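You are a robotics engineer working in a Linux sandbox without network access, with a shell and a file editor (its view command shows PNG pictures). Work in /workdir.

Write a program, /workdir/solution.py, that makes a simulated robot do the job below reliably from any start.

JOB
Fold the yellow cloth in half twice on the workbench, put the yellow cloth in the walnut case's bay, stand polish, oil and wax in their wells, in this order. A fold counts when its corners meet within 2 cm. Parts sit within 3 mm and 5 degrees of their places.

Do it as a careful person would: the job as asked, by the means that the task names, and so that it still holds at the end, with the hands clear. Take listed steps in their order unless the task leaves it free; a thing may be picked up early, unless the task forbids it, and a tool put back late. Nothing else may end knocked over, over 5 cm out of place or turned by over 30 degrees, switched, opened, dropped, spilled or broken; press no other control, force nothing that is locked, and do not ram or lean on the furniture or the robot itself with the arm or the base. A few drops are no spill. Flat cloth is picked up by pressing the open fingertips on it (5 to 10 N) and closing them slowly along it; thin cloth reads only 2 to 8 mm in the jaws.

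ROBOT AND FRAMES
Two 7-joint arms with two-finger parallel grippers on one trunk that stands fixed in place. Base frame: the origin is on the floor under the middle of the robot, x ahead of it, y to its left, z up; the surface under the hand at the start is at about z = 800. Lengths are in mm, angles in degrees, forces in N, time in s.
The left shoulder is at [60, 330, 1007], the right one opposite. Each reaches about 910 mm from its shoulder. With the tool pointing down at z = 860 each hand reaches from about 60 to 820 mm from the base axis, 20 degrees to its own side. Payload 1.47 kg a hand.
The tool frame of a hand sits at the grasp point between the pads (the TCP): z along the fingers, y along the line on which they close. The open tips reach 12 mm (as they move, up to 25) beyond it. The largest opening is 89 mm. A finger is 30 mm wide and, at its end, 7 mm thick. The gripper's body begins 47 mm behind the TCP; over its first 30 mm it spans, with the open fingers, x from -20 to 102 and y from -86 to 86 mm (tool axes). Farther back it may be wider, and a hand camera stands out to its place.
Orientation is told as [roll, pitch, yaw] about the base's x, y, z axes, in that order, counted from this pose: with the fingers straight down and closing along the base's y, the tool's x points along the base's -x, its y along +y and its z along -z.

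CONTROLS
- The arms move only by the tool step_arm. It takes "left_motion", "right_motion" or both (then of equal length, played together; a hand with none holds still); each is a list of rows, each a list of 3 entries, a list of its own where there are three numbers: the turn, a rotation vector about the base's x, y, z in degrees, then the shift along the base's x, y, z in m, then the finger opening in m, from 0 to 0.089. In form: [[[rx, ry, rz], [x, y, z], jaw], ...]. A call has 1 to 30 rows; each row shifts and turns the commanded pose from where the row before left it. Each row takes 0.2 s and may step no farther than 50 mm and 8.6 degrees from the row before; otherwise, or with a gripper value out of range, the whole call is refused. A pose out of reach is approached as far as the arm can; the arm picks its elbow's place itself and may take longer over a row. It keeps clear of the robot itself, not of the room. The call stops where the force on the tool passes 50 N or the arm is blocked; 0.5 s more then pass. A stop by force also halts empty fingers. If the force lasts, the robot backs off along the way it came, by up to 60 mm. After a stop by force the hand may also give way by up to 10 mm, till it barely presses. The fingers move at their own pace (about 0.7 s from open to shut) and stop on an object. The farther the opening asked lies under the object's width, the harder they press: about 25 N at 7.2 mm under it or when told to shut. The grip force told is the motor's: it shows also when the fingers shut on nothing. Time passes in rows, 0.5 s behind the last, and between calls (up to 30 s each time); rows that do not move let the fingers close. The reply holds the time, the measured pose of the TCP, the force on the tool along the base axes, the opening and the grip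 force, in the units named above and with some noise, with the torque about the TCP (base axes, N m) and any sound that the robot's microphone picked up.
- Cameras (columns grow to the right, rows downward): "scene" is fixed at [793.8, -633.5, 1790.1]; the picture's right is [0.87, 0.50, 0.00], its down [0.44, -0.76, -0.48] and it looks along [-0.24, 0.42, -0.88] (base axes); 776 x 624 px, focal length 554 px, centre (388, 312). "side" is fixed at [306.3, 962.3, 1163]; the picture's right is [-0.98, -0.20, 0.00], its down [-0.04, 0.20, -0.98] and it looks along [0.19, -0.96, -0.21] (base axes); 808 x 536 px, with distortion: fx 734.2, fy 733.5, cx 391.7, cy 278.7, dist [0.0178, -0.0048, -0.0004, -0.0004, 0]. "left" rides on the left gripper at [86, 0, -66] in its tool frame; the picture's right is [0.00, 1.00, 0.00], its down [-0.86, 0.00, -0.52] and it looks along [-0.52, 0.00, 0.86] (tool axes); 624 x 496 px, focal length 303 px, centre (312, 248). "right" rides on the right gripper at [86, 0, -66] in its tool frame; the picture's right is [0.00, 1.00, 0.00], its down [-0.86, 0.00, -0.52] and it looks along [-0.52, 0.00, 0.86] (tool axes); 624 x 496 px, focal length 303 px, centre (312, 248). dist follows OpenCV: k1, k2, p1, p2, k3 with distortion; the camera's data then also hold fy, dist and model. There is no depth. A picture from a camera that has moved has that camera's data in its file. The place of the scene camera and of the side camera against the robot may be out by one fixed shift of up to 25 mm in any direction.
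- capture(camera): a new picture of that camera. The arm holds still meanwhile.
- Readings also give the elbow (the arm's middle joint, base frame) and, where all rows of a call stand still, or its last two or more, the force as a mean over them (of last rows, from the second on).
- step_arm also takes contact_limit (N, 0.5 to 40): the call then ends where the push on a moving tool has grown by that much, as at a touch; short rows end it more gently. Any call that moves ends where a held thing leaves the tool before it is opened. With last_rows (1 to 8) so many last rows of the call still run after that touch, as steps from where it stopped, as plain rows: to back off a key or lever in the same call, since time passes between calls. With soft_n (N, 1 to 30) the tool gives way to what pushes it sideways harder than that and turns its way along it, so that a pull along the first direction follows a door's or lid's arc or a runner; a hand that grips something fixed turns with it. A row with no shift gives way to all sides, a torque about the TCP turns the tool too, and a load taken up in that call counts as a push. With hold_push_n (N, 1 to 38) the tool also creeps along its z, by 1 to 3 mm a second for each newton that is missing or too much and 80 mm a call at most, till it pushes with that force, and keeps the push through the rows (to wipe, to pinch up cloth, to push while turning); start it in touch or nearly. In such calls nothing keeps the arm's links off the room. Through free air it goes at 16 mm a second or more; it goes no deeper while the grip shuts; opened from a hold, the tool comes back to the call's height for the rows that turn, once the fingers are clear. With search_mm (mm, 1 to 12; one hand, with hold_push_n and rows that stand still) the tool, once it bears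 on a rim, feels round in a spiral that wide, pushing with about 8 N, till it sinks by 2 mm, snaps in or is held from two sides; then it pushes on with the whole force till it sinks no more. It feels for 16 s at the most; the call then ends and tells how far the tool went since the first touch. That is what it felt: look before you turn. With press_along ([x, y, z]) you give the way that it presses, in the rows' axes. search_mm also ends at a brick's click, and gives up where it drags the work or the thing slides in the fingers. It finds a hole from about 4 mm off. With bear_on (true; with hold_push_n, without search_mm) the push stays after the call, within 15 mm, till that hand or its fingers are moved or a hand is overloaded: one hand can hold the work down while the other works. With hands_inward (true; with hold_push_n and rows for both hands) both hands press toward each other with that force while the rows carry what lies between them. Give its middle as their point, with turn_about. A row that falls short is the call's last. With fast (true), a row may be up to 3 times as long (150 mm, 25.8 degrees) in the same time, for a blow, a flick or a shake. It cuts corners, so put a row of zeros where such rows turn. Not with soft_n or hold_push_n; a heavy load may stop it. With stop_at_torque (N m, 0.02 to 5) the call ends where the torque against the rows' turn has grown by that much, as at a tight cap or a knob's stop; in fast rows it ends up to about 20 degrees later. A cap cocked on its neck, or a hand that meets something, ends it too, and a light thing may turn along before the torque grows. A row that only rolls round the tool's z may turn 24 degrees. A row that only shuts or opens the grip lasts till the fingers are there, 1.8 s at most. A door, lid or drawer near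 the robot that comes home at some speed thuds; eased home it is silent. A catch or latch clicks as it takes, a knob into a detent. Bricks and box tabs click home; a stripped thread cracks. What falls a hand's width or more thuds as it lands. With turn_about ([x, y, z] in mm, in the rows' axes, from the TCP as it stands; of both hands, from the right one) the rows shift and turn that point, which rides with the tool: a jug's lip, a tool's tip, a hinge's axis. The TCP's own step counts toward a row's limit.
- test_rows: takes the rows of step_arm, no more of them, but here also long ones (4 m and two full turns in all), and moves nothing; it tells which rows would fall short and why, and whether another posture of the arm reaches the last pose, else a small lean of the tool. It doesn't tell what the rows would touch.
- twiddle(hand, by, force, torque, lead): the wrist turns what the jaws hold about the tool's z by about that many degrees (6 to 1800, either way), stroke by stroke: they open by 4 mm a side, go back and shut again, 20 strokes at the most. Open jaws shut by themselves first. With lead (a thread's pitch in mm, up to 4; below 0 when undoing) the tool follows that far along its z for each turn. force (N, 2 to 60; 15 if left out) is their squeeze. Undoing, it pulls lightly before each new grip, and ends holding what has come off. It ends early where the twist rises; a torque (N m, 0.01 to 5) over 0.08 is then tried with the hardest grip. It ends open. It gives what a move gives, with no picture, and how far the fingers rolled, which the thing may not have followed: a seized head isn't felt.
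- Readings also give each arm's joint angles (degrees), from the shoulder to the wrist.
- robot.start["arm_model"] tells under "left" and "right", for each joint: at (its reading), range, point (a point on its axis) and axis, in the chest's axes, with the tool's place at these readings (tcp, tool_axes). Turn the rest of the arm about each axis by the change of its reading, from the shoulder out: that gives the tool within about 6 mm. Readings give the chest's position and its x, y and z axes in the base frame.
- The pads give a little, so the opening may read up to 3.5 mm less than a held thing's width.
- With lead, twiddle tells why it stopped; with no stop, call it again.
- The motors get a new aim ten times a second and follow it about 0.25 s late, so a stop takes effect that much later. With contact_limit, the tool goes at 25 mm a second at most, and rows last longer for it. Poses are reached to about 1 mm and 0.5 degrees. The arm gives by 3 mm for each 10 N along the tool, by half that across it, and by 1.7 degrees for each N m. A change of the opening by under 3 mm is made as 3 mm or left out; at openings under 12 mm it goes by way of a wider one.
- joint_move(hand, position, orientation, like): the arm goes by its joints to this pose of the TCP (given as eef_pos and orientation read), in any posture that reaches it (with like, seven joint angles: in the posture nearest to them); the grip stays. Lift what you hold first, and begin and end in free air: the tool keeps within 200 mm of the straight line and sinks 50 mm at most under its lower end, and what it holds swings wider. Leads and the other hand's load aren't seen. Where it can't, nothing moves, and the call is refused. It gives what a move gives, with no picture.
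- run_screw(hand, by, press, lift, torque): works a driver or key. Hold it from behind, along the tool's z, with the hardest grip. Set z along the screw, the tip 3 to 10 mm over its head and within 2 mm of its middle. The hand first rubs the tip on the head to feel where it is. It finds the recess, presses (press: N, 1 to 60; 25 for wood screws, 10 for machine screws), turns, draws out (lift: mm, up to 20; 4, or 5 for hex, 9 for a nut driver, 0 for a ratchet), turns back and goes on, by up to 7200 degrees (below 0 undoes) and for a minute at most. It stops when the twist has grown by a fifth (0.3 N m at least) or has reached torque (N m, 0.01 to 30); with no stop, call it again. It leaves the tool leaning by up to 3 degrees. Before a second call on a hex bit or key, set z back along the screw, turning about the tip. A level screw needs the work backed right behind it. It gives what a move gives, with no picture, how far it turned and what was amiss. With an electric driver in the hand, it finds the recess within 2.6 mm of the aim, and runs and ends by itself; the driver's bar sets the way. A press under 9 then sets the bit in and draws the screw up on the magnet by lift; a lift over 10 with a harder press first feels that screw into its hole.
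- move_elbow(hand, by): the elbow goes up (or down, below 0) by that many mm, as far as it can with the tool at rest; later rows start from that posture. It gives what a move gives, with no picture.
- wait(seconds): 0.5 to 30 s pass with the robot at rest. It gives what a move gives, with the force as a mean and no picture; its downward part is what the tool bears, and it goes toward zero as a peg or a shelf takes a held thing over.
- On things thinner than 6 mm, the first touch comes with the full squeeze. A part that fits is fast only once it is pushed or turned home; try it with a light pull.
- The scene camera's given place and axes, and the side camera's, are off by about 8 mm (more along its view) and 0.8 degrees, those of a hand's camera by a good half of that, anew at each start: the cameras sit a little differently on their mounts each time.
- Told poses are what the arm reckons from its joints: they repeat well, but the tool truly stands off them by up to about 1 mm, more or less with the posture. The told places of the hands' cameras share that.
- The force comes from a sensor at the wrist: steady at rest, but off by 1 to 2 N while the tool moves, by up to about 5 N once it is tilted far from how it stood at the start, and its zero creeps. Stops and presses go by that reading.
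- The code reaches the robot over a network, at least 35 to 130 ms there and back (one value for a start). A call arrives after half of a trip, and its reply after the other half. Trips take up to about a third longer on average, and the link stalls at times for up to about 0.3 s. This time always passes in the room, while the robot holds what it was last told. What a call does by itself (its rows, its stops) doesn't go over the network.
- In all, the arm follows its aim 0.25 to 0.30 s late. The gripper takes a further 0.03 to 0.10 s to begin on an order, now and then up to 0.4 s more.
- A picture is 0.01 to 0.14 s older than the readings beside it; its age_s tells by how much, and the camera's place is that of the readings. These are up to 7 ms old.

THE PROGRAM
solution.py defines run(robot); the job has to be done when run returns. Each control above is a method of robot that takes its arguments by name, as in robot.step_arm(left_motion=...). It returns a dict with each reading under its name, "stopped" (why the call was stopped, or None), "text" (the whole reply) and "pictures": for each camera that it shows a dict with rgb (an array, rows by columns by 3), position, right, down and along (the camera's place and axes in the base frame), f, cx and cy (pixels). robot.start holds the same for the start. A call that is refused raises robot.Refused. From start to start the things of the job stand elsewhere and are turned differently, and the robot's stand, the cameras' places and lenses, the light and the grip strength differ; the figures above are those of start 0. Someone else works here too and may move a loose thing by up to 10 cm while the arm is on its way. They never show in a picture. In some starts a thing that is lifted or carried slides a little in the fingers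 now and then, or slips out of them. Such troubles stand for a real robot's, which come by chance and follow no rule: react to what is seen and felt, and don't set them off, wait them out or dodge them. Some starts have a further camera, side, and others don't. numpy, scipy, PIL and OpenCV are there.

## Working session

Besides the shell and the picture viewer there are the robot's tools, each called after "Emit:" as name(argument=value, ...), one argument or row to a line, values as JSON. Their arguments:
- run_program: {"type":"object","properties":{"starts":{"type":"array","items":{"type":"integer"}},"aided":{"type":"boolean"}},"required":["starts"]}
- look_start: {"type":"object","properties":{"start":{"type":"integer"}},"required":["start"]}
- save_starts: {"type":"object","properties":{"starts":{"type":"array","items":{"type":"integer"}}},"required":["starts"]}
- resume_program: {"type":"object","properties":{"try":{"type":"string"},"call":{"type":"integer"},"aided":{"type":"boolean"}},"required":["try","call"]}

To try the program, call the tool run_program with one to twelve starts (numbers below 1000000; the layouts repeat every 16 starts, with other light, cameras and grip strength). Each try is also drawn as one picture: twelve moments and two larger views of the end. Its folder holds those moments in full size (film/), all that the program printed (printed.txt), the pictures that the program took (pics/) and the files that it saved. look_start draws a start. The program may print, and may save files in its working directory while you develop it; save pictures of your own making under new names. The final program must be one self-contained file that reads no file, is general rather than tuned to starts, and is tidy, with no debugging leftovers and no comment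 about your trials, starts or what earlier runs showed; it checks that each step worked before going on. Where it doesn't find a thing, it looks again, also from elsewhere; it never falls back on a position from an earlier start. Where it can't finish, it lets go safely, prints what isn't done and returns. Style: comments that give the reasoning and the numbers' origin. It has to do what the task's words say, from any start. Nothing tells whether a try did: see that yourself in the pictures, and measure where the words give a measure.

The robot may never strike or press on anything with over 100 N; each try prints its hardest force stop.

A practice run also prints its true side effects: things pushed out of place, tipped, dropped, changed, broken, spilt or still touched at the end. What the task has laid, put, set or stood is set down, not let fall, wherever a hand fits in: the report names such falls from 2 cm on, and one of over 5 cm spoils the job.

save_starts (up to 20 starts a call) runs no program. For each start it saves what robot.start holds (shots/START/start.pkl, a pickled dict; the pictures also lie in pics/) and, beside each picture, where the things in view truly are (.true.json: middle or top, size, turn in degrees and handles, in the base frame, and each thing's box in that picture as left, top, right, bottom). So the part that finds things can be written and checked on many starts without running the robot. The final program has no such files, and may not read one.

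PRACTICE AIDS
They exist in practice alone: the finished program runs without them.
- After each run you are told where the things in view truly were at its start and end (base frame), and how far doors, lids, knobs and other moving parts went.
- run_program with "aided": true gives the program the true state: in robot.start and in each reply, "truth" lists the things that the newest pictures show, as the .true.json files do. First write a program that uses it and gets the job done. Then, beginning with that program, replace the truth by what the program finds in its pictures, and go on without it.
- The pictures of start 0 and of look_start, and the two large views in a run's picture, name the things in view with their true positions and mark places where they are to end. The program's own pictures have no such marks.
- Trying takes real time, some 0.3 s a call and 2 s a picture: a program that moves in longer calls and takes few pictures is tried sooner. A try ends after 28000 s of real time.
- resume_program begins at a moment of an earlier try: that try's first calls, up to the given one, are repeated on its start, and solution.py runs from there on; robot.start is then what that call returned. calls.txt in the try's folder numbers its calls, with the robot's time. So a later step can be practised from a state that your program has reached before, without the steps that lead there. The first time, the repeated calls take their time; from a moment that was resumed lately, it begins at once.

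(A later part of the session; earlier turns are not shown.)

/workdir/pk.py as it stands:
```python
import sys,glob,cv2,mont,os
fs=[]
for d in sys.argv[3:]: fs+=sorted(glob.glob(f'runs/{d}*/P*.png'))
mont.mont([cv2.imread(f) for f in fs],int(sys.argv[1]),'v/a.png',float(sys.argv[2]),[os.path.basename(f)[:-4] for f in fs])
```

```bash
cd /workdir && cat parts/f_cloth.py
```

```text
def outward_of(hand):
    return 1 if hand == "left" else -1


def span(side):
    return np.linalg.norm(side.end - side.start)


def corners_of(sides):
    """Each corner's place, and the direction in which it points."""
    return [(sides[k].start, unit(sides[k].outward + sides[k - 1].outward)) for k in range(4)]


def strain(spots):
    """By how many millimetres upright hands would have to overreach to get to these spots."""
    return sum(max(stretch(hand, at(spot, REST), DOWN) - 630, 0) for hand, spot in spots.items())


class Folder:
    """Spreads the cloth, folds it twice and draws it into the bay."""
    HELD = 0.9          # a pleat of one layer reads 1.9 mm in the jaws, empty jaws about 0

    def __init__(self, shop):
        self.shop, self.arms = shop, shop.arms
        # The cloth is worked on left of the case, as near the robot's middle as there is room.
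        self.edge = shop.case[1] + CASE[0] / 2
        self.spot = vec(shop.front + 180, max(self.edge + 215, 0))
        self.place = self.spot + vec(170, 200)
        self.held, self.missed = [], []     # where the hands last let go, and where they got no hold
        self.view = None                    # the newest picture of the cloth
        self.chance = np.random.default_rng(0)

    def outline(self, distance=480, z=BENCH + 3):
        """The cloth's whole outline, seen from above where it was last known to be."""
        looks, partial = [self.place] + [self.spot + vec(100, y) for y in (0, 300, -300)], None
        for _ in range(7):
            if not looks:
                break
            target = looks.pop(0)
            hand = "left" if target[1] > self.spot[1] + 120 else "right"
            self.view = self.shop.look(hand, at(target, z), distance)
            found, whole = cloth_outline(self.view, target, z, self.shop.front)
            if found is not None:
                self.place = rectangle(found)[0]
                if whole or partial is not None and distance > 520:
                    shot(self.view, found, z)  #D
                    return evenly(found)
                looks.insert(0, self.place)
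                partial = found
            distance = 520 if distance < 520 else 540
        raise Unfinished("the cloth was not found")

    def reach_down(self, plan):
        """Moves the hands that are named, and keeps the other one out of their way."""
        idle = {hand: [self.shop.aside(hand, self.spot[1] - 100)] for hand in HANDS if hand not in plan}
        return self.arms.travel({**plan, **idle})

    @staticmethod
    def above(hand, spot, yaw):
        """Where the TCP has to be for the fingertips to come down on a spot."""
        return spot - TIP * leaned(hand, at(spot, REST), euler(0, 0, yaw))[:2, 2]

    def pinch(self, spots, yaws, width, push=6):
        """Presses the open fingertips on the cloth and shuts them. Tells whether all hands hold it."""
        arms = self.arms
        if not self.reach_down({hand: [dict(p=at(self.above(hand, spot, yaws[hand]), 890), roll=0, pitch=0,
                                            yaw=yaws[hand], jaw=width)] for hand, spot in spots.items()}):
            self.missed += spots.values()
            return False
        # Over the case the height is not known, so there the hands feel their way down.
        feel = any(on_case(spot, self.shop.case, CASE + width + 40) for spot in spots.values())
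        arms.move({hand: [dict(z=836, pace=5 if feel else 28)] for hand in spots}, **(dict(contact_limit=5) if feel else {}))
        arms.move({hand: [dict(rows=6)] for hand in spots}, hold_push_n=push)
        arms.move({hand: [dict(jaw=0, rows=2)] for hand in spots}, hold_push_n=push)
        arms.move({hand: [dict(z=arms.position(hand)[2] + 16)] for hand in spots})
        empty = [spot for hand, spot in spots.items() if arms.width(hand) < self.HELD]
        if empty:
            self.missed += empty
            self.let_go(spots)
        return not empty

    def let_go(self, hands, jaw=36):
        self.arms.move({hand: [dict(jaw=jaw), dict(z=self.arms.aim[hand][2] + 75, pace=38)] for hand in hands})

    def take_back(self, hands):
        """After a mishap on the way, lowers the cloth onto the bench wherever it is held."""
        log('TAKEBACK')  #D
        aim = self.arms.aim
        shift = vec(self.spot[0] - np.mean([aim[hand][0] for hand in hands]), 0)
        self.arms.travel({hand: [dict(z=1150), dict(p=at(aim[hand][:2] + shift, 1150)), dict(z=REST + 24, pace=30)]
                          for hand in hands})
        self.place = self.spot

    def swing(self, middle, z):
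        """Brings both hands up to z, then side by side about `middle`. They keep their distance and
        turn with the line between them. Tells whether both arrive with the cloth; if not, it is put down."""
        left, right = (self.arms.aim[hand] for hand in HANDS)
        start, between = (left[:2] + right[:2]) / 2, left[:2] - right[:2]
        angle, half = wrap(90 - heading(between)), np.linalg.norm(between) / 2
        legs = 1 + int(abs(angle) / 15)
        arrived = self.arms.travel({hand: [dict(z=z, pace=40)] + [
            dict(p=at(start + (middle - start) * t + outward_of(hand) * half * direction(heading(between) + angle * t), z),
                 yaw=self.arms.aim[hand][5] + angle * t, pace=40) for t in np.arange(1, legs + 1) / legs]
            for hand in HANDS}, laden=True)
        if arrived and min(map(self.arms.width, HANDS)) > self.HELD:
            return True
        self.take_back(HANDS)
        self.let_go(HANDS)
        return False

    def sweep(self, hands, toward, way):
        """Takes the hands through (distance along `toward`, height of the fingertips) pairs."""
        arms = self.arms
        arrived = arms.travel({hand: [dict(rows=2)] + [dict(p=at(arms.aim[hand][:2] + toward * s, REST + h), pace=28)
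                                                       for s, h in way] for hand in hands})
        if not arrived and max(arms.position(hand)[2] for hand in hands) > REST + 40:
            self.take_back(hands)
        self.held, self.missed = [arms.aim[hand][:2].copy() for hand in hands], []

    def lay(self, hands, toward, length, run, height=8):
        """Lays down what hangs `length` long from the fingertips while the hands go `run` along
        `toward`. The hem is drawn along as it touches, so that it trails and is not tucked under."""
        self.sweep(hands, toward, ((0.6 * (run - length) + 15, length - 20), (run - 35, height + 22), (run, height)))

    def draw_on(self, hands, length, run, height=8):
        """Lowers what hangs `length` long from the fingertips in front of the bench, and draws it
        `run` far on over the edge. The edge combs out corners that are turned under."""
        high = length - 70
        self.sweep(hands, vec(1, 0), ((0, high), (high + GAP, max(0.2 * high + 12, height)), (run, height)))

    def smooth(self, corners):
        """Strokes shut fingertips out toward corners, given as {hand: (place, outward)}, and presses these flat."""
        arms, plan = self.arms, {}
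        for hand, (place, outward) in corners.items():
            yaw = arms.yaw_for(hand, place, 0, period=1, prefer=180 + 90 * outward_of(hand))
            end = self.above(hand, place - outward * 14, yaw)
            plan[hand] = [dict(p=at(end - outward * 60, 890), roll=0, pitch=0, yaw=yaw, jaw=0),
                          dict(z=834, pace=28), dict(p=at(end, 832), pace=14)]
        self.reach_down(plan)
        arms.move({hand: [dict(rows=5)] for hand in corners}, hold_push_n=3)
        arms.move({hand: [dict(z=890, pace=35)] for hand in corners})

    def smooth_all(self, corners):
        """Smooths the corners, two at a time where the hands have room."""
        corners = sorted(corners, key=lambda corner: -corner[0][0])
        while corners:
            pair = sorted(corners[:2], key=lambda corner: -corner[0][1])
            if len(pair) == 2 and pair[0][0][1] - pair[1][0][1] > 230:
                self.smooth(dict(zip(HANDS, pair)))
                del corners[:2]
            else:
                corner = corners.pop(0)
                self.smooth({"left" if corner[0][1] > 120 else "right": corner})

    def doubt(self, place):
        return sum(np.linalg.norm(place - spot) < 60 for spot in self.missed)

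    def trailed(self, place):
        """What hung lowest is most often a corner, and lies farthest from where the hands let go."""
        return min([250] + [np.linalg.norm(place - p) for p in self.held]) / 250

    def hang(self, tip):
        """Hangs the cloth from one tip and lays it down at full length: its own corners then jut out."""
        doubt = self.doubt(tip.place)
        spot = tip.place + tip.inward * (27 + 12 * doubt)
        yaw = self.arms.yaw_for("left", spot, heading(tip.inward) + 90 + 70 * doubt, prefer=150)
        if self.pinch({"left": spot}, {"left": yaw}, 44):
            toward = direction(80)
            self.arms.travel({"left": [dict(z=1050), dict(p=at(self.spot - toward * 235, 1225), yaw=170)]})
            self.lay(["left"], toward, 370, 430)
            self.let_go(["left"])
            self.place = self.spot

    def shake_out(self, spots, outward, is_hem):
        """Lifts the cloth by two spots near its rim, which lies `outward` of them, and lays it down."""
        arms = self.arms
        line = 90 + wrap(heading(spots["left"] - spots["right"]) - 90)
        yaws = {hand: arms.yaw_for(hand, spots[hand], line, prefer=line + flip) for hand, flip in zip(HANDS, (180, 0))}
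        log('ROUND', is_hem, int(line))  #D
        if not self.pinch(spots, yaws, 36):
            return
        # The side that was lifted leads, so the cloth keeps its face and the tail is not turned over.
        onward = outward @ direction(line - 90) > 0
        toward, length = vec(1 if onward else -1, 0), CLOTH - 30 if is_hem else 295
        back, height = 12, 24
        start = self.shop.front + (-GAP if onward else 425)
        run = GAP + length + 15 if onward else 330
        if not self.swing(vec(start, self.spot[1]), REST + length + 25):
            return
        if not is_hem:
            slack = (390 - arms.aim["left"][1] + arms.aim["right"][1]) / 2
            arms.move({hand: [dict(p=arms.aim[hand][:3] + vec(0, outward_of(hand) * slack, 0), pace=10)]
                       for hand in HANDS}, contact_limit=3)
            arms.move({hand: [dict(p=arms.aim[hand][:3] - vec(0, outward_of(hand) * 4, 0))] for hand in HANDS})
        log('LAY', toward[0])  #D
        if onward:
            self.draw_on(HANDS, length, run, height)
        else:
            self.lay(HANDS, toward, length, run, height)
        # The tail lands on a move backward, so that it trails too. Then the fingers open while they
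        # press, the reverse of a pinch, and draw the pleat and the slack flat.
        arms.move({hand: [dict(p=at(arms.aim[hand][:2] - toward * back, 833), pace=8)] for hand in HANDS})
        arms.move({hand: [dict(rows=5)] for hand in HANDS}, hold_push_n=5)
        arms.move({hand: [dict(p=arms.aim[hand][:3] + at(toward * 20, -1.5), jaw=40, rows=5),
                          dict(p=arms.aim[hand][:3] + at(toward * (back + 32), -1.5), pace=9)] for hand in HANDS}, hold_push_n=5)
        arms.move({hand: [dict(z=900, pace=38)] for hand in HANDS})
        self.place = self.spot

    def best_tips(self, rim, found, stale):
        """The two tips most likely to be neighbouring corners of the cloth: their score, the hands'
        spots, and which way the cloth ends. The longer nothing was gained, the more chance decides."""
        pairs = [(0.0, None, None)]
        for ends in itertools.combinations(sorted(found, key=lambda tip: -tip.place[1]), 2):
            # Deep in a square tip two corners may lie on one another; a pinch there takes the upper.
            spots = {hand: tip.place + tip.inward * (33 + 10 * self.doubt(tip.place) + stale * self.chance.uniform(0, 10))
                     for hand, tip in zip(HANDS, ends)}
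            between, apart = spots["left"] - spots["right"], np.linalg.norm(ends[0].place - ends[1].place)
            # Side by side the hands need 115 mm; one behind the other, a camera points inward.
            if apart > 420 or np.linalg.norm(between) < (120 if 70 < heading(between) < 135 else 195):
                continue
            off = min(bulge(rim, *ends), bulge(rim, *ends[::-1]))
            score = (sum(tip.square + 0.5 * self.trailed(tip.place) - 0.5 * self.doubt(tip.place) for tip in ends)
                     + 0.8 * np.exp(-((apart - 280) / 35) ** 2) - min(off, 90) / 150 - strain(spots) / 60
                     + (0.2 + 0.5 * stale) * self.chance.random())
            pairs.append((score, spots, sum(spots.values()) / 2 - rim.mean(0)))
        return max(pairs, key=lambda pair: pair[0])

    def best_hem(self, sides, stale):
        """Of a nearly open cloth, the hands' spots at the side to lift it by, and that side's outward.
        A flap drops open only where it hangs lowest, so this is a whole side across from the faults."""
        options = []
        for side, across in zip(sides, sides[2:] + sides[:2]):
            along = unit(side.end - side.start)
            ends = [side.end - along * 27, side.start + along * 27]
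            near = side.outward[0] < -0.7
            spots = {hand: end - side.outward * (30 + 5 * self.doubt(end))
                     for hand, end in zip(HANDS, ends[::-1] if near else ends)}
            score = (-abs(span(side) - CLOTH) / 15 - side.wobble / 8 + (sum(across.blunt) - sum(side.blunt)) / 15
                     + sum(0.7 * self.trailed(end) - self.doubt(end) for end in ends) - 0.4 * near
                     - strain(spots) / 40 + (0.2 + 0.5 * stale) * self.chance.random())
            options.append((score, spots, side.outward))
        return max(options, key=lambda option: option[0])[1:]

    def spread(self):
        """Lifts, lays and smooths the cloth until it lies flat. Gives its four sides."""
        best, stale, smoothed = 0.0, 0, False
        for attempt in range(30):
            rim = self.outline()
            sides, share = four_sides(rim), area(rim) / CLOTH ** 2
            stale = 0 if share > best + 0.03 else min(stale + 1, 3)
            best = max(best, share)
            nearly_open = sides and share > 0.7 and min(map(span, sides)) > 190 and max(side.wobble for side in sides) < 22
            if sides: log('flat?', share, [int(span(s)) for s in sides], [int(s.wobble) for s in sides], [int(s.blunt[0]) for s in sides])  #D
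            if nearly_open and share > 0.93:
                short = CLOTH - min(map(span, sides))
                blunt = max(max(side.blunt[0], side.wobble) for side in sides)
                if max(short, blunt) < (8 + attempt / 4 if smoothed else 5.5):
                    # The cardboard begins 240 mm behind the front edge; no pinch takes across its step.
                    beyond = max(sides, key=lambda side: -side.outward[1])
                    beyond = (beyond.start[0] + beyond.end[0]) / 2 - self.shop.front - 185
                    if beyond < 20:
                        return sides
                    log('TUG', beyond)  #D
                    self.tug(sides, beyond)
                    continue
                if short < 24 and blunt < 17 and not smoothed:
                    log('SMOOTHING')  #D
                    self.smooth_all(corners_of(sides))
                    smoothed = True
                    continue
            smoothed = False
            if self.arms.now['time'] > V['until']: break  #D
            if nearly_open:
                self.shake_out(*self.best_hem(sides, stale), True)
                continue
            found = tips(rim)
            score, spots, outward = self.best_tips(rim, found, stale)
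            if score > (0.2 if self.held else 1.5):
                self.shake_out(spots, outward, False)
            else:
                middle = rim.mean(0)
                self.hang(max(found, key=lambda tip: tip.square + np.linalg.norm(tip.place - middle) / 200 + self.trailed(tip.place)
                              - 0.4 * self.doubt(tip.place) + self.chance.random() / 3))
        raise Unfinished("the cloth could not be spread")

    def tug(self, sides, by):
        """Presses on the two near corners and draws the flat cloth `by` mm toward the robot."""
        arms, near = self.arms, min(sides, key=lambda side: side.outward[0])
        inward = unit(near.end - near.start) * 25
        spots = dict(zip(HANDS, (near.start + inward, near.end - inward)))
        self.reach_down({hand: [dict(p=at(spot - near.outward * 25, 890), roll=0, pitch=0, jaw=0,
                                     yaw=180 + 90 * outward_of(hand)), dict(z=833, pace=28)] for hand, spot in spots.items()})
        arms.move({hand: [dict(rows=6)] for hand in HANDS}, hold_push_n=5)
        arms.move({hand: [dict(p=arms.aim[hand][:3] - vec(by, 0, 1.5), pace=9)] for hand in HANDS}, hold_push_n=5)
        arms.move({hand: [dict(z=890, pace=35)] for hand in HANDS})
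        self.place = self.place - vec(by, 0)

    def fold_once(self, sides):
        """Lifts the cloth by the middles of its left and right hem, so that both halves hang, and
        draws them onto the bench together. Tells whether that went as planned."""
        spots = {}
        for hand in HANDS:
            side = max(sides, key=lambda side: outward_of(hand) * side.outward[1])
            spots[hand] = (side.start + side.end) / 2 - side.outward * 18
        line = heading(spots["left"] - spots["right"])
        log('M1')  #D
        if not (self.pinch(spots, {"left": line + 180, "right": line}, 40)
                and self.swing(vec(self.shop.front - GAP, np.clip(self.edge + 90, 0, 40)), 985)):
            return False
        self.draw_on(HANDS, 130, GAP + 195)
        self.let_go(HANDS)
        self.place = np.mean(self.held, 0) - vec(60, 0)
        log('FOLD1')  #D
        return True

    def folded(self, times, z=BENCH + 5):
        """The cloth's sides if it lies neatly with so many folds, else None."""
        sides = four_sides(self.outline(400 if times == 1 else 320, z))
        tell('seen%d' % times, sides)  #D
        if not sides:
            return None
        first = max(range(4), key=lambda k: sides[k].outward[0])
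        sides = sides[first:] + sides[:first]
        misses = [span(side) - size for side, size in zip(sides, (CLOTH / times, CLOTH / 2) * 2)]
        if max(np.abs(misses)) > 17 or max(side.wobble for side in sides) > 10 or max(sides[2].blunt) > 11:
            log('REJECT')  #D
            return None
        return sides

    def scoop(self, hems, inward):
        """Takes two layers at their hems. A pinch would slide the upper one over the lower, so one
        fingertip pins both while the other comes in along the bare bench and pushes them up."""
        arms, width, plan = self.arms, V['W'], {}
        for hand, yaw, away in (("left", 180, V['away']), ("right", 360, 0)):
            yaw += heading(inward) - 90
            axes = turn(at(inward * away - left_of(inward) * V['lean'], 0)) @ euler(0, 0, yaw)
            p = at(hems[hand] + inward * (width / 2 - V['out']), BENCH) - 23 * axes[:, 2]
            plan[hand] = [dict(angles(axes, yaw), p=at(p, 890), jaw=width), dict(z=834, pace=28)]
        if not self.reach_down(plan):
            return False
        arms.move({hand: [dict(rows=9)] for hand in HANDS}, hold_push_n=V['push'])
        # The hand moves on by half of what the jaws close, a row ahead of them as it is slower to follow.
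        arms.move({hand: [dict(p=arms.aim[hand][:3] + at(inward * min(4 * (k + 1), width / 2 - 1.5), 0),
                               jaw=max(width - 8 * k, 0)) for k in range(width // 8 + 2)] for hand in HANDS}, hold_push_n=V['push'])
        arms.move({hand: [dict(z=850, pace=12)] for hand in HANDS})
        self.shop.robot.capture(camera='right')  #D
        return all(arms.width(hand) > self.HELD for hand in HANDS)

    def fold_again(self):
        """Carries the right end of the folded cloth over onto its left end. Tells whether it got that far."""
        arms = self.arms
        for _ in range(3):
            sides = self.folded(1)
            if not sides:
                return False
            last, first = sides[1], sides[3]
            a, b, inward = unit(first.end - first.start), unit(last.start - last.end), last.outward
            hems = {"left": first.end - a * 26, "right": first.start + a * 15}
            goals = {"left": last.start - b * 26, "right": last.end + b * 15}
            log('M2', V)  #D
            if self.scoop(hems, -first.outward):
                break
            self.let_go(HANDS)
        else:
            return False
        way = {hand: goals[hand] - hems[hand] - inward * 2 * (V['W'] - V['out']) for hand in HANDS}
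        arms.move({hand: [dict(p=at(arms.aim[hand][:2] + way[hand] * (1 - np.cos(t)) / 2, REST + V['H'] + up + 78 * np.sin(t)), pace=20)
                          for t in np.radians([35, 60, 90, 120, 150, 180])] for hand, up in zip(HANDS, (4, 0))})
        self.shop.robot.capture(camera='right')  #D
        arms.move({hand: [dict(p=arms.aim[hand][:3] + at(inward * 13, 0), jaw=30, rows=2),
                          dict(p=arms.aim[hand][:3] + at(inward * (V['W'] + 14), 0), pace=7), dict(z=900, pace=25)] for hand in HANDS})
        self.place = (last.start + last.end) / 2 - inward * CLOTH / 4
        log('FOLD2')  #D
        return True

    def stow(self):
        """Draws the folded cloth over the case's rim into the bay, by the corner where both folds
        meet. Tells whether it lies there, still folded; if not, it is taken out again."""
        arms = self.arms
        self.shop.overview()
        case = self.shop.case
        for _ in range(3):
            sides = self.folded(2)
            if not sides:
                return False
            corner, lead = corners_of(sides)[0]
            log('CARRY', corner)  #D
            spot = corner - lead * 28
            yaw = arms.yaw_for("right", spot, heading(lead), prefer=200)
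            if self.pinch({"right": spot}, {"right": yaw}, 76):
                break
        else:
            return False
        goal = placed(BAY_MIDDLE + vec(56, 56), case)
        yaw += case[2] + 45 - heading(lead)
        along = unit(goal - spot)
        arms.travel({"right": [dict(p=at(spot + along * 15, 872), pace=15), dict(p=at(spot + along * 120, 870), yaw=yaw, pace=18),
                               dict(p=at(goal - along * 20, 870), pace=18), dict(p=at(goal, 864), pace=10)]})
        arms.move({"right": [dict(z=CASE_FLOOR + TIP + 6, pace=5)]}, contact_limit=6)
        self.let_go(["right"], 30)
        self.place = placed(BAY_MIDDLE, case)
        self.shop.overview()
        log('STOWED')  #D
        sides = self.folded(2, CASE_FLOOR + 6)
        if sides and on_case(np.array([side.start for side in sides]), self.shop.case, BAY + 6, BAY_MIDDLE).all():
            return True
        self.take_out()
        return False

    def take_out(self):
        """Lifts the cloth off the case by its middle and lays it on the bench."""
        for _ in range(3):
            spot = self.outline(400, CASE_FLOOR).mean(0)
            if not on_case(spot, self.shop.case, CASE + 120):
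                return
            log('TAKEOUT')  #D
            if self.pinch({"right": spot}, {"right": 180}, 60):
                start = vec(self.spot[0] - 40, self.spot[1] - 150)
                self.arms.travel({"right": [dict(z=1150, pace=30), dict(p=at(start, 1150))]})
                self.lay(["right"], vec(0, 1), 250, 280)
                self.let_go(["right"])
                self.place = self.spot

    def fold_and_stow(self):
        for _ in range(7):
            if self.fold_once(self.spread()) and self.fold_again() and (self.again() or self.stow()):
                if V.pop('redo', 0): continue  #D
                return
        raise Unfinished("the cloth does not lie folded in the bay")

    def again(self):  #D
        if self.arms.now['time'] > V['again']: return False  #D
        self.folded(2); V['redo'] = 1; log('AGAIN'); return True  #D
```

```bash
cd /workdir && cat parts/a_core.py parts/dev.py parts/dev2.py
```

```text
import itertools
import re
from collections import namedtuple

import cv2
import numpy as np
from scipy.ndimage import gaussian_filter1d, minimum_filter1d
from scipy.optimize import least_squares
from scipy.spatial.transform import Rotation

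HANDS = ("left", "right")
SHOULDER = {"left": np.array([60.0, 330.0, 1007.0]), "right": np.array([60.0, -330.0, 1007.0])}
DOWN = np.diag([-1.0, 1.0, -1.0])   # tool axes at roll = pitch = yaw = 0
UP = np.array([0.0, 0.0, 1.0])
CAMERA = np.array([86.0, 0.0, -66.0])
OPEN = 89.0
TIP = 25.0          # the nearly shut fingertips lie this far beyond the TCP
BENCH, CARDBOARD = 800.0, 804.0
REST = BENCH + TIP  # the TCP's height when the fingertips touch the bench
CLOTH = 289.0
GAP = 30.0          # the hanging cloth, some 30 mm thick, is lowered this far in front of the bench
# The case's own frame: first along its length toward the wells, then away from the robot.
CASE, BAY, BAY_MIDDLE = np.array([284.0, 200.0]), np.array([190.0, 184.0]), np.array([-40.0, 0.0])
CASE_TOP, CASE_FLOOR = 832.0, 812.0
# Heights count from a part's foot: `shoulder` is where its colour shows from above, `grip` where the
# TCP takes it so that the fingertips end above the case and the gripper's body above the other parts.
Part = namedtuple("Part", "name width height cap shoulder grip well seat colour")
PARTS = (Part("polish", 35.0, 100.0, 19.3, 74.0, 62.0, 37.4, (99.3, 67.7), (-0.2, 0.37, 1.0)),
         Part("oil", 27.0, 85.0, 19.3, 60.0, 64.0, 29.4, (99.3, 9.7), (-1.0, -0.55, -0.35)),
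         Part("wax", 48.0, 37.0, 47.3, 37.0, 45.0, 50.5, (99.3, -60.3), (-0.2, -0.14, -0.45)))


def vec(*values):
    return np.array(values, float)


def unit(v):
    return v / max(np.linalg.norm(v), 1e-9)


def at(xy, z):
    return vec(xy[0], xy[1], z)


def heading(v):
    return float(np.degrees(np.arctan2(v[1], v[0])))


def direction(degrees):
    return vec(np.cos(np.radians(degrees)), np.sin(np.radians(degrees)))


def left_of(v):
    return vec(-v[1], v[0])


def wrap(degrees, period=360.0):
    return (degrees + period / 2) % period - period / 2


def euler(roll, pitch, yaw):
    return Rotation.from_euler("xyz", [roll, pitch, yaw], degrees=True).as_matrix() @ DOWN


def angles(axes, yaw):
    """Roll, pitch and yaw of the tool's axes, the yaw being counted near the given one."""
    roll, pitch, turned = Rotation.from_matrix(axes @ DOWN).as_euler("xyz", degrees=True)
    return dict(roll=roll, pitch=pitch, yaw=yaw + wrap(turned - yaw))


def turn(rotvec):
    return Rotation.from_rotvec(rotvec, degrees=True).as_matrix()


def turn_between(a, b):
    return Rotation.from_matrix(b @ a.T).as_rotvec(degrees=True)


def stretch(hand, p, axes):
    """Distance from the shoulder to the wrist. By the arm model the wrist lies 247 mm behind
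    the TCP and 76 mm beside the tool's axis, and at most 649 mm from the shoulder."""
    back = p - 247 * axes[:, 2] - SHOULDER[hand]
    along = back @ axes[:, 2]
    return np.hypot(along, np.linalg.norm(back - along * axes[:, 2]) - 76)


def leaned(hand, p, axes):
    """The tool's axes, leaned just enough to keep the wrist in easy reach: no farther than 630 mm
    from the shoulder, and no nearer than 165, as the elbow is fully bent at about 150."""
    out = unit((p - SHOULDER[hand])[:2])
    wanted = np.clip(stretch(hand, p, axes), 165, 630)
    sense = np.sign(stretch(hand, p, axes) - wanted)
    hinge = vec(out[1], -out[0], 0) * sense
    low, high = 0.0, 70.0
    for _ in range(10 if sense else 0):
        middle = (low + high) / 2
        if sense * (stretch(hand, p, turn(hinge * middle) @ axes) - wanted) > 0:
            low = middle
        else:
            high = middle
    return turn(hinge * high) @ axes


def azimuth(hand, p):
    return heading(np.asarray(p)[:2] - SHOULDER[hand][:2])


class Arms:
    """Moves the two hands through way points and keeps the newest readings.

    A hand's aim is the array x, y, z, roll, pitch, yaw, jaw. The yaw is not wrapped: the last
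    joint's stop lies where the yaw equals the hand's azimuth from its shoulder, so yaws are kept
    between that and a full turn more, and a move never winds through the stop."""
    FIELDS = {"roll": 3, "pitch": 4, "yaw": 5, "jaw": 6}

    def __init__(self, robot):
        self.robot, self.now = robot, robot.start
        self.aim, self.sent, self.left_over = {}, {}, {}
        for hand in HANDS:
            p, (roll, pitch, yaw) = self.position(hand), self.now[hand + "_orientation"]
            joint = self.now[hand + "_joint angles"][6] * (1 if hand == "left" else -1)
            guess = azimuth(hand, p) + 180 + joint
            jaw = 0.0 if self.width(hand) < 12 else min(OPEN, self.width(hand))
            self.aim[hand] = vec(*p, roll, pitch, guess + wrap(yaw - guess), jaw)
            self.sent[hand] = (p, self.axes(hand))

    def position(self, hand):
        return vec(*self.now[hand + "_eef_pos"])

    def axes(self, hand):
        return euler(*self.now[hand + "_orientation"])

    def force(self, hand):
        return vec(*self.now[hand + "_force"])

    def width(self, hand):
        return self.now[hand + "_gripper_width"]

    def way(self, hand, points):
        aims = [self.aim[hand].copy()]
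        for point in points:
            aim = aims[-1].copy()
            if "p" in point:
                aim[:3] = point["p"]
            if "z" in point:
                aim[2] = point["z"]
            for name, index in self.FIELDS.items():
                aim[index] = point.get(name, aim[index])
            aims.append(aim)
        return aims

    @staticmethod
    def pose(hand, aim):
        return aim[:3].copy(), leaned(hand, aim[:3], euler(*aim[3:6]))

    def leg(self, hand, start, a, b, count):
        """Poses and openings of `count` even rows from aim a to aim b; the hand is at `start`."""
        first = self.pose(hand, a)
        shift, twist = start[0] - first[0], turn_between(first[1], start[1])
        steps = []
        for t in np.arange(1, count + 1) / count:
            aim = a + (b - a) * t
            p, axes = self.pose(hand, aim)
            steps.append((p + shift * (1 - t), turn(twist * (1 - t)) @ axes, aim))
        return steps

    @staticmethod
    def rows(start, steps):
        rows, (p, axes) = [], start
        for q, new, aim in steps:
            rows.append([turn_between(axes, new).tolist(), ((q - p) / 1000).tolist(),
                         float(np.clip(aim[6], 0, OPEN)) / 1000])
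            p, axes = q, new
        return rows

    def move(self, plan, pace=48.0, spin=8.4, **options):
        """plan: {hand: [way point, ...]}, the hands' way points being reached together. A way
        point names what changes (p, z, roll, pitch, yaw, jaw) and may set its own pace (mm a row)
        or least number of rows. Returns why the move stopped, or None. `left_over` then holds the
        way points that were not reached."""
        legs = max(len(points) for points in plan.values())
        plan = {hand: list(points) + [{}] * (legs - len(points)) for hand, points in plan.items()}
        aims = {hand: self.way(hand, points) for hand, points in plan.items()}
        steps, ends = {hand: [] for hand in plan}, []
        for k in range(legs):
            count = max(points[k].get("rows", 1) for points in plan.values())
            longest = min(points[k].get("pace", pace) for points in plan.values())
            starts = {hand: steps[hand][-1][:2] if k else self.sent[hand] for hand in plan}
            while True:
                new = {hand: self.leg(hand, starts[hand], aims[hand][k], aims[hand][k + 1], count)
                       for hand in plan}
                excess = max(max(np.linalg.norm(row[0]) / spin, 1000 * np.linalg.norm(row[1]) / longest)
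                             for hand in plan for row in self.rows(starts[hand], new[hand]))
                if excess <= 1.0001:
                    break
                count = max(count + 1, int(count * excess))
            for hand in plan:
                steps[hand] += new[hand]
            ends.append(count + (ends[-1] if ends else 0))
        rows = {hand: self.rows(self.sent[hand], steps[hand]) for hand in plan}
        stopped, done = None, ends[-1]
        for first in range(0, ends[-1], 30):
            self.now = self.robot.step_arm(
                **{hand + "_motion": rows[hand][first:first + 30] for hand in plan}, **options)
            stopped = self.now["stopped"]
            if stopped:
                row = re.search(r"row (\d+)", stopped)
                done = min(first + int(row.group(1)), ends[-1]) if row else first + 1
                break
        reached = int(np.searchsorted(ends, done))
        self.left_over = {hand: [dict(point, p=aim[:3], **{name: aim[i] for name, i in self.FIELDS.items()})
                                 for point, aim in zip(plan[hand][reached:], aims[hand][reached + 1:])]
                          for hand in plan}
        for hand in plan:
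            *self.sent[hand], self.aim[hand] = steps[hand][done - 1]
            # After a stop, or short of a pose, the robot counts on from where the tool is. Under
            # load the tool stands off its order by up to 0.3 mm for each newton.
            slack = 2.0 + 0.5 * np.linalg.norm(self.force(hand))
            astray = np.linalg.norm(self.position(hand) - self.sent[hand][0]) > slack
            askew = np.linalg.norm(turn_between(self.axes(hand), self.sent[hand][1])) > slack * 0.6
            if "hold_push_n" in options and not stopped:
                self.aim[hand][2] = self.sent[hand][0][2] = self.position(hand)[2] - 0.6 * options["hold_push_n"]
            elif stopped or astray or askew:
                self.sent[hand] = (self.position(hand), self.axes(hand))
                self.aim[hand][:3] = self.position(hand)
        return stopped

    def raise_elbows(self):
        """An elbow creeps out sideways as its hand circles near the shoulder, and would sink onto
        things on the bench. Upright it stands about 290 mm above the shoulder."""
        for hand in HANDS:
            elbow = vec(*self.now[hand + "_elbow"]) - SHOULDER[hand]
            if elbow[2] < 215 and abs(elbow[:2] @ direction(azimuth(hand, self.position(hand)) + 90)) > 140:
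                log('ELBOW', hand, elbow)  #D
                self.now = self.robot.move_elbow(hand=hand, by=float(min(290 - elbow[2], 150)))
                log('ELBOW now', vec(*self.now[hand + "_elbow"]) - SHOULDER[hand])  #D

    def travel(self, plan, laden=False):
        """A move through free air that goes on where a hand falls short or, unless it is to
        arrive `laden`, loses its load. Tells whether the hands arrived."""
        self.raise_elbows()
        goals = {hand: self.pose(hand, self.way(hand, points)[-1]) for hand, points in plan.items()}
        for _ in range(4):
            stopped = self.move(plan)
            if stopped and (laden or "left the tool" not in stopped):
                return False
            if not stopped and all(np.linalg.norm(self.position(hand) - p) < 3.5
                                   and np.linalg.norm(turn_between(self.axes(hand), axes)) < 2.5
                                   for hand, (p, axes) in goals.items()):
                return True
            plan = self.left_over
        return False

    def yaw_for(self, hand, p, yaw, period=180.0, prefer=None):
        """Of the yaws that equal `yaw` up to `period`, the one nearest to `prefer` (the present
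        one if not given) among those at least 20 degrees off the last joint's stop."""
        middle = azimuth(hand, p) + 180
        prefer = self.aim[hand][5] if prefer is None else prefer
        options = middle + wrap(yaw - middle, period) + period * np.arange(-360 // period, 360 // period + 1)
        return float(min(options, key=lambda y: (max(abs(y - middle), 160), abs(y - prefer))))


class View:
    """A picture with its camera; maps between pixels and points of the base frame."""

    def __init__(self, picture, correction=None):
        self.picture, self.rgb = picture, np.ascontiguousarray(picture["rgb"])
        self.origin = np.array(picture["position"], float)
        self.axes = np.array([picture[k] for k in ("right", "down", "along")], float).T
        self.matrix = np.array([[picture["f"], 0, picture["cx"]],
                                [0, picture.get("fy", picture["f"]), picture["cy"]], [0, 0, 1]], float)
        self.dist = np.array(picture.get("dist", np.zeros(5)), float)
        if correction is not None:
            self.origin = self.origin + self.axes @ correction[:3]
            self.axes = self.axes @ turn(correction[3:6])

    def pixels(self, points):
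        local = (np.asarray(points, float) - self.origin) @ self.axes
        depth = np.maximum(local[..., 2], 1e-3)
        x, y = local[..., 0] / depth, local[..., 1] / depth
        k1, k2, p1, p2, k3 = self.dist
        r2 = np.minimum(x * x + y * y, 4.0)
        gain = 1 + r2 * (k1 + r2 * (k2 + r2 * k3))
        x, y = (x * gain + 2 * p1 * x * y + p2 * (r2 + 2 * x * x),
                y * gain + p1 * (r2 + 2 * y * y) + 2 * p2 * x * y)
        return np.stack([x, y], -1) * np.diag(self.matrix)[:2] + self.matrix[:2, 2]

    def rays(self, pixels):
        flat = cv2.undistortPoints(np.asarray(pixels, float).reshape(-1, 1, 2), self.matrix, self.dist)
        return np.c_[flat[:, 0], np.ones(len(flat))] @ self.axes.T

    def hidden(self):
        """The pixels that a hand's own open fingers and body cover: what is dark and joined to
        the picture's lower rim, and the lowest rows."""
        rows = len(self.rgb)
        dark = (cv2.GaussianBlur(self.rgb, (0, 0), 1.5).max(2) < 0.42 * np.percentile(self.rgb.max(2), 80))
        dark[:rows // 2] = False
        dark[int(0.88 * rows):] = True
        _, labels = cv2.connectedComponents(dark.astype(np.uint8))
        return cv2.dilate((labels == labels[-1, 0]).astype(np.uint8), np.ones((5, 5))) > 0

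    def clear(self):
        """1 where the picture shows the room, away from its rim and the hand; else 0."""
        return cv2.erode((~self.hidden()).astype(np.float32), np.ones((7, 7)), borderValue=0)

    def on_plane(self, pixels, z):
        rays = self.rays(pixels)
        return self.origin[:2] + rays[:, :2] * ((z - self.origin[2]) / rays[:, 2])[:, None]


class Grid:
    """A map of a level rectangle, seen from above with x up and y to the left."""

    def __init__(self, centre, half, step=1.0):
        half = np.broadcast_to(half, 2)
        self.top, self.step = np.asarray(centre, float)[:2] + half, step
        self.shape = tuple((2 * half / step).astype(int) + 1)

    def places(self, cells):
        """Base x, y of (column, row) cells."""
        return self.top - np.asarray(cells, float)[..., ::-1] * self.step

    def cells(self, places):
        return ((self.top - np.asarray(places, float)[..., :2]) / self.step)[..., ::-1]

    def all_places(self):
        return self.places(np.stack(np.meshgrid(np.arange(self.shape[1]), np.arange(self.shape[0])), -1))

    def draw(self, view, z, image=None):
        """The view's picture, or an image of its size, as it falls on the plane at height z."""
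        places = self.all_places()
        pixels = view.pixels(np.dstack([places, np.full(self.shape, z)])).astype(np.float32)
        return cv2.remap(view.rgb if image is None else image, pixels[..., 0], pixels[..., 1], cv2.INTER_LINEAR)


import time as _time
_LOG=open('log.txt','w')
def log(*a):
    print(*[np.round(x,1).tolist() if isinstance(x,np.ndarray) else (round(float(x),2) if isinstance(x,(float,np.floating)) else x) for x in a],file=_LOG,flush=True)
class Spy:
    def __init__(s,r):
        s.r=r; s.start=r.start; s.Refused=r.Refused; s.T={}; s.n=0; s.note(r.start)
    def note(s,r):
        for x in r.get('truth',[]) or []: s.T[x['name']]=x
    def corners(s): return np.array(s.T['yellow cloth']['own_corners'])
    def __getattr__(s,name):
        f=getattr(s.r,name)
        def call(**kw):
            t=_time.time(); l=f(**kw); s.n+=1; s.note(l)
            if name=='capture':
                c=[x for x in l.get('truth',[]) or [] if x['name']=='yellow cloth']
                log('#%d cap'%s.n,kw['camera'],*([np.array(c[0]['own_corners']).astype(int).tolist(),c[0]['lies_open'],c[0]['top_z']] if c else []))
            elif 'time' in l:
                hs=[h for h in HANDS if h+'_motion' in kw or kw.get('hand')==h] or HANDS
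                extra=[x[:150] for x in l['text'].split('\n') if not x.startswith(('left','right','time','chest','stopped'))]
                log('#%d t=%.1f(%.0fs)'%(s.n,l['time'],_time.time()-t),*['%s%s %s F%s w%.1f g%.0f|'%(h[0],l[h+'_eef_pos'],[int(round(v)) for v in l[h+'_orientation']],l[h+'_force'],l[h+'_gripper_width'],l[h+'_grasp_force']) for h in hs],(l['stopped'] or '')[:90],*extra)
            return l
        return call
_SHOTS=[0]; SPY=[None]
def shot(view,found,z=803):
    G=Grid(rectangle(found)[0],215); im=G.draw(view,z)[:,:,::-1].copy()
    try:
        C=SPY[0].corners()
        for i,q in enumerate(C): cv2.putText(im,str(i),tuple(G.cells(q).astype(int)+[3,-3]),0,0.6,(255,0,0),2); cv2.circle(im,tuple(G.cells(q).astype(int)),2,(255,0,0),-1)
        log('  dist',*['%d%d:%d'%(i,j,np.linalg.norm(C[i]-C[j])) for i in range(4) for j in range(i) if np.linalg.norm(C[i]-C[j])<110])
    except KeyError: pass
    cv2.putText(im,'#%d'%SPY[0].n,(5,425),0,0.7,(255,255,255),2)
    cv2.imwrite('L%02d.png'%_SHOTS[0],im); _SHOTS[0]+=1
def variants(robot,**options):
    import zlib
    rng=np.random.default_rng(zlib.crc32(robot.start['pictures']['scene']['rgb'].tobytes()))
    _RNG[0]=rng; V.update({k:v[rng.integers(len(v))] for k,v in options.items()}); log("V",V)
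V={}

def redraw(**options):
    V.update({k:v[_RNG[0].integers(len(v))] for k,v in options.items()})
_RNG=[None]
def tell(tag,sides):
    if sides:
        k=max(range(4),key=lambda k:sides[k].outward[0]); sides=sides[k:]+sides[:k]
        log(tag,[int(span(s)) for s in sides],[int(s.wobble) for s in sides],[int(s.blunt[0]) for s in sides],int(heading(sides[0].outward)))
```

```bash
cd /workdir && cat parts/c_see.py parts/e_shop.py; cat an5.py; cat sh.sh; cat seq.py
```

```text
def mask_of(condition, close=0, clean=0):
    mask = condition.astype(np.uint8)
    for size, operation in ((close, cv2.MORPH_CLOSE), (clean, cv2.MORPH_OPEN)):
        if size:
            mask = cv2.morphologyEx(mask, operation, cv2.getStructuringElement(cv2.MORPH_ELLIPSE, (size, size)))
    return mask


def outlines(grid, mask):
    """The outlines of a mask's patches in the base frame, largest first."""
    found = cv2.findContours(mask, cv2.RETR_EXTERNAL, cv2.CHAIN_APPROX_NONE)[0]
    return [grid.places(c[:, 0]) for c in sorted(found, key=cv2.contourArea, reverse=True)]


def area(outline):
    return cv2.contourArea(outline.astype(np.float32))


def rectangle(outline):
    """Middle, direction of the long side, length and width of the tightest rectangle."""
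    middle, (length, width), angle = cv2.minAreaRect(outline.astype(np.float32))
    if length < width:
        length, width, angle = width, length, angle + 90
    return vec(*middle), direction(angle), length, width


def log_colours(view):
    return np.log(cv2.GaussianBlur(view.rgb.astype(np.float32), (0, 0), 0.8) + 4)


def woody(view):
    """Pixels of bare bench or cardboard: bright, and far redder than blue, unlike the floor."""
    red, _, blue = np.moveaxis(log_colours(view), 2, 0)
    return (red - blue > 0.38) & (red > np.percentile(red, 75) - 0.75)


def front_edge(view):
    """The x of the bench's front edge in a view from above that looks back at the robot."""
    grid = Grid((330, view.origin[1]), (260, 110), 2.0)
    wood = grid.draw(view, BENCH, woody(view).astype(np.float32)).mean(1)
    return float(grid.top[0] - grid.step * np.argmax(np.cumsum(wood - 0.4)))


def yellowness(view):
    """By this index the cloth lies about 0.7 above wood and 0.5 above cardboard, whatever the
    brightness; taking off the wood's value removes the camera's colour cast. Green things score
    high too, but are far less red than wood, while the cloth is just as red."""
    red, green, blue = np.moveaxis(log_colours(view), 2, 0)
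    yellow, wood = 3 * green - 2 * red - blue, woody(view)
    if not wood.any():
        return np.zeros_like(yellow)
    plausible = (green > np.log(30)) & (red - green > np.median((red - green)[wood]) - 0.17)
    return np.where(plausible, yellow - np.percentile(yellow[wood], 30), 0).astype(np.float32)


def cloth_outline(view, centre, z, front):
    """The outline of the yellow cloth near `centre`, as far as it lies behind the bench's front
    edge, and whether all of it is in view."""
    grid = Grid(centre, 420)
    yellow = (grid.draw(view, z, yellowness(view)) > 0.39) & (grid.all_places()[..., 0] > front)
    found = outlines(grid, mask_of(yellow, close=7, clean=3))
    if not found or area(found[0]) < 5000:
        return None, False
    cells = grid.cells(found[0]).round().astype(int)
    seen = grid.draw(view, z, view.clear())[cells[:, 1], cells[:, 0]]
    return found[0], bool(seen.all() and 0 < cells.min() and cells.max() < grid.shape[0] - 1)


def evenly(outline):
    """The outline anticlockwise, smoothed, with a point at each millimetre."""
    if cv2.contourArea(outline.astype(np.float32), oriented=True) < 0:
        outline = outline[::-1]
    smooth = gaussian_filter1d(outline, 1.5, axis=0, mode="wrap")
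    closed = np.vstack([smooth, smooth[:1]])
    run = np.r_[0, np.cumsum(np.linalg.norm(np.diff(closed, axis=0), axis=1))]
    return np.stack([np.interp(np.arange(int(run[-1])), run, closed[:, k]) for k in (0, 1)], 1)


def line_through(points):
    """A point and the direction (from first to last) of the best line, and its worst miss."""
    dx, dy, x, y = cv2.fitLine(points.astype(np.float32), cv2.DIST_L1, 0, 0.01, 0.01).ravel()
    along = vec(dx, dy) * (1 if (points[-1] - points[0]) @ vec(dx, dy) > 0 else -1)
    return vec(x, y), along, float(np.abs((points - vec(x, y)) @ left_of(along)).max())


def crossing(a, b):
    turned = a[1] @ left_of(b[1])
    return a[0] + a[1] * ((b[0] - a[0]) @ left_of(b[1])) / (turned if abs(turned) > 1e-3 else 1e-3)


Tip = namedtuple("Tip", "index place inward angle square")


def tips(rim):
    """Where an even outline juts out. `square` (0 to 1) tells how much a tip looks like one of
    the cloth's own corners: a sharp right angle between two straight hems."""
    count = len(rim)
    before, after = np.roll(rim, 24, 0) - rim, np.roll(rim, -24, 0) - rim
    opening = np.degrees(np.arctan2(after[:, 0] * before[:, 1] - after[:, 1] * before[:, 0],
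                                    np.sum(after * before, 1))) % 360
    found = []
    for i in np.flatnonzero((opening == minimum_filter1d(opening, 45, mode="wrap")) & (opening < 145)):
        arms = [line_through(rim[(i + sign * np.arange(6, 42)) % count]) for sign in (1, -1)]
        angle = np.degrees(np.arccos(np.clip(arms[0][1] @ arms[1][1], -1, 1)))
        blunt = np.linalg.norm(crossing(*arms) - rim[i])
        square = np.exp(-((angle - 90) / 16) ** 2 - (max(arms[0][2], arms[1][2]) / 4.5) ** 2
                        - (max(blunt - 2.5, 0) / 5) ** 2)
        found.append(Tip(i, rim[i], unit(unit(before[i]) + unit(after[i])), angle, square))
    return found


def bulge(rim, a, b):
    """How far the outline strays from the chord on its way from tip a to tip b."""
    stretch_of_rim = rim[(a.index + np.arange((b.index - a.index) % len(rim) + 1)) % len(rim)]
    return float(np.abs((stretch_of_rim - a.place) @ left_of(unit(b.place - a.place))).max())


Side = namedtuple("Side", "start end outward wobble blunt")


def four_sides(rim):
    """The sides of a roughly rectangular outline, anticlockwise. `wobble` is the outline's worst
    miss of a side's middle part; `blunt` is how far it stays off the corners at both ends."""
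    middle, along, length, width = rectangle(rim)
    lines = []
    for k in range(4):
        outward = direction(heading(along) + 90 * k)
        depth, span = ((length, width), (width, length))[k % 2]
        ahead, aside = (rim - middle) @ outward, (rim - middle) @ left_of(outward)
        chosen = np.flatnonzero((ahead > depth / 4) & (np.abs(aside) < 0.36 * span))
        if len(chosen) < 10:
            return None
        lines.append(line_through(rim[chosen[np.argsort(aside[chosen])]]))
    corners = [crossing(lines[k - 1], lines[k]) for k in range(4)]
    blunt = [np.linalg.norm(rim - corner, axis=1).min() for corner in corners]
    return [Side(corners[k], corners[(k + 1) % 4], -left_of(lines[k][1]), lines[k][2],
                 (blunt[k], blunt[(k + 1) % 4])) for k in range(4)]


class Unfinished(Exception):
    """A step could not be done; the message tells which."""


def eye(hand, target, distance, yaw=180.0):
    """The way point from which a hand's camera looks at `target` from as nearly straight above
    as the arm reaches. The part of its picture that the fingers leave free is centred 17 degrees
    off the tool's axis."""
    out = unit((target - SHOULDER[hand])[:2])
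    for tilt in range(0, 61, 3):
        axes = turn(vec(out[1], -out[0], 0) * tilt) @ euler(0, 17, yaw)
        p = target - axes @ (CAMERA + distance * vec(-np.sin(np.radians(17)), 0, np.cos(np.radians(17))))
        if stretch(hand, p, axes) < 625:
            break
    return dict(angles(axes, yaw), p=p, jaw=OPEN)


class Shop:
    """The arms, the hand cameras, and what they have found out about the bench and the case."""

    def __init__(self, robot):
        self.robot, self.arms = robot, Arms(robot)
        self.mounts = {hand: np.zeros(6) for hand in HANDS}
        self.case = self.front = None

    def view(self, hand):
        return View(self.robot.capture(camera=hand)["pictures"][hand], self.mounts[hand])

    def aside(self, hand, y):
        """A way point that keeps a hand out of the other one's way while that works at y."""
        y = max(y + 330, 200) if hand == "left" else np.clip(y - 450, -450, -200)
        return dict(p=vec(330, y, 1080), roll=0, pitch=0, yaw=self.arms.yaw_for(hand, (330, y), 0, 1))

    def look(self, hand, target, distance, yaw=180.0):
        other = HANDS[hand == "left"]
        plan = {hand: [eye(hand, target, distance, yaw)], other: [self.aside(other, target[1])]}
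        self.arms.travel(plan)
        return self.view(hand)

    def overview(self):
        """A view of the whole case and the parts beside it. It also brings the case's place up to
        date: the case is loose, and may creep or be moved."""
        for distance in (350, 440, 440):
            view = self.look("right", at(placed((70, 0), self.case), CASE_TOP), distance)
            fit = fit_case(view, self.case, 120, self.case[2] + np.arange(-24, 25, 2))
            log('  case', fit.share, fit.pose)  #D
            moved = np.linalg.norm(fit.pose[:2] - self.case[:2])
            if fit.share > 0.55:
                self.case = vec(*fit.pose[:3], 1)
                if moved < 30:
                    break
        return view

    def survey(self):
        """Finds the case, calibrates the right camera on it, and finds the bench's front edge."""
        # The right hand first comes in toward the trunk, clear of the machines on the bench.
        x, y, z = self.arms.position("right")
        self.arms.travel({"right": [dict(p=vec(min(x, 330), y, max(z, 1080)))]})
        # Until it is calibrated, the camera may see the case up to 4 % too large or too small.
        scales = (0.96, 1.0, 1.04)
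        for y in (-220, -380, 0, 200):
            view = self.look("right", vec(560, y, CASE_TOP), 430)
            fit = fit_case(view, (600, y), 230, np.arange(-120, -59, 3), scales)
            if fit.share > 0.5:
                break
        else:
            raise Unfinished("the walnut case was not found")
        # Other yaws tell the mount's offsets from the case's place, other heights its tilt, and
        # other standpoints its roll.
        views, fits, pose = [view], [fit], fit.pose
        for spot, distance, yaw in (((-30, -50), 300, 90), ((-30, 50), 300, 270), ((60, 0), 260, 180)):
            view = self.look("right", at(placed(spot, pose), CASE_TOP), distance, yaw)
            fit = fit_case(view, pose, 110, pose[2] + np.arange(-6, 7, 2), scales)
            if fit.share > 0.7 and np.linalg.norm(fit.pose[:2] - pose[:2]) < 20:
                views.append(view)
                fits.append(fit)
        self.mounts["right"], self.case = calibrate(views, fits)
        self.front = front_edge(View(views[0].picture, self.mounts["right"]))
        log('survey', len(views), self.mounts['right'], self.case, self.front, [round(f.share, 2) for f in fits])  #D
import sys,glob,re,ast,numpy as np
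run=sys.argv[1]
def corners(l): return np.array(ast.literal_eval(re.search(r'\[\[.*\]\]',l).group(0)))
def desc(l):
    C=corners(l)
    P=sorted((np.linalg.norm(C[a]-C[b]),a,b) for a in range(4) for b in range(a))
    if P[0][0]>120: return 'open'
    if P[-1][0]>200:
        a,b=P[0][1:]; c,e=[k for k in range(4) if k not in (a,b)]
        return 'g%d/%d'%tuple(np.linalg.norm(C[a]-C[b]) for a,b in sorted(((a,b),(c,e)),key=lambda p:-C[p[0],1]))
    return 'MAX%d'%P[-1][0]
for d in sorted(glob.glob(f'runs/{run}_*')):
    if len(sys.argv)>2 and d.split('start')[1] not in sys.argv[2:]: continue
    L=open(d+'/log.txt').read().split('\n'); line=d[-3:]+':'; cap=None; t=0; state=''; w=''
    for l in L:
        m=re.search(r' t=(\d+)',l)
        if m: t=int(m.group(1)); w='/'.join(re.findall(r' w([\d.]+) g',l))
        if 'stopped' in l and 'contact' not in l and 'touch' not in l: line+=' !'+('slip' if 'left the tool' in l else 'force' if 'force' in l else 'block' if 'block' in l else 'stop')
        if ' cap ' in l and '[[' in l:
            cap=l
            if state=='M2':
                C=corners(l); z=sorted(C[np.argsort(C[:,1])[:2],2]-800); line+=' w%s z%d,%d'%(w,*z); state=''
        elif l.startswith('flat?'): line+=' %d'%(100*float(l.split()[1]))
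        elif l.startswith('ROUND'): line+='H' if 'True' in l else ' T'
        elif l.startswith('SMOOTHING'): line+='s'
        elif l.startswith(('TUG','TAKEBACK','TAKEOUT','CARRY','DONE','AGAIN','FIX','FLAP')): line+=' '+l.split()[0]
        elif l.startswith('ELBOW') and 'now' not in l: line+=' e'
        elif l.startswith('M1'): line+=' M1@%d'%t
        elif l.startswith('M2'):
            line+=' M2'; state='M2'
            if '-v' in sys.argv[0:1] or True: line+=''.join('[%s]'%v for k,v in ast.literal_eval(l[3:]).items() if k.startswith('v_'))
        elif l.startswith('seen'): line+=' '+desc(cap); seen=l
        elif l.startswith('REJECT'): line+=' REJ'+seen[5:].replace(' ','')+'\n    '
        elif l.startswith(('unfin','Unfin')): line+=' UNF'
    print(line)
#!/bin/bash
grep -hE "cap |seen|w1?[0-9]\.[0-9] g|Trace|Error|force|block" runs/$1*/log.txt | sed -E 's/, /,/g; s/\([0-9]+s\)//' | cut -c1-200
d=$(ls -d runs/$1*|head -1); for l in $d/L*.png; do cp $l $d/P9_$(basename $l); done; python3 pk.py ${2:-5} ${3:-0.6} $1
import sys,glob,cv2,numpy as np,mont,re
# seq.py run starts... : one row per start
run=sys.argv[1]; rows=[]; cols=int(sys.argv[2]); sc=float(sys.argv[3]); ims=[]; lab=[]
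for s in sys.argv[4:]:
    fs=sorted(glob.glob(f'runs/{run}_start{s}/L*.png'))
    ims+=[cv2.imread(f) for f in fs]; lab+=[f'{s}.{i}' for i in range(len(fs))]
    while len(ims)%cols: ims.append(np.zeros((10,10,3),np.uint8)); lab.append('')
mont.mont(ims,cols,'v/a.png',sc,lab)
```

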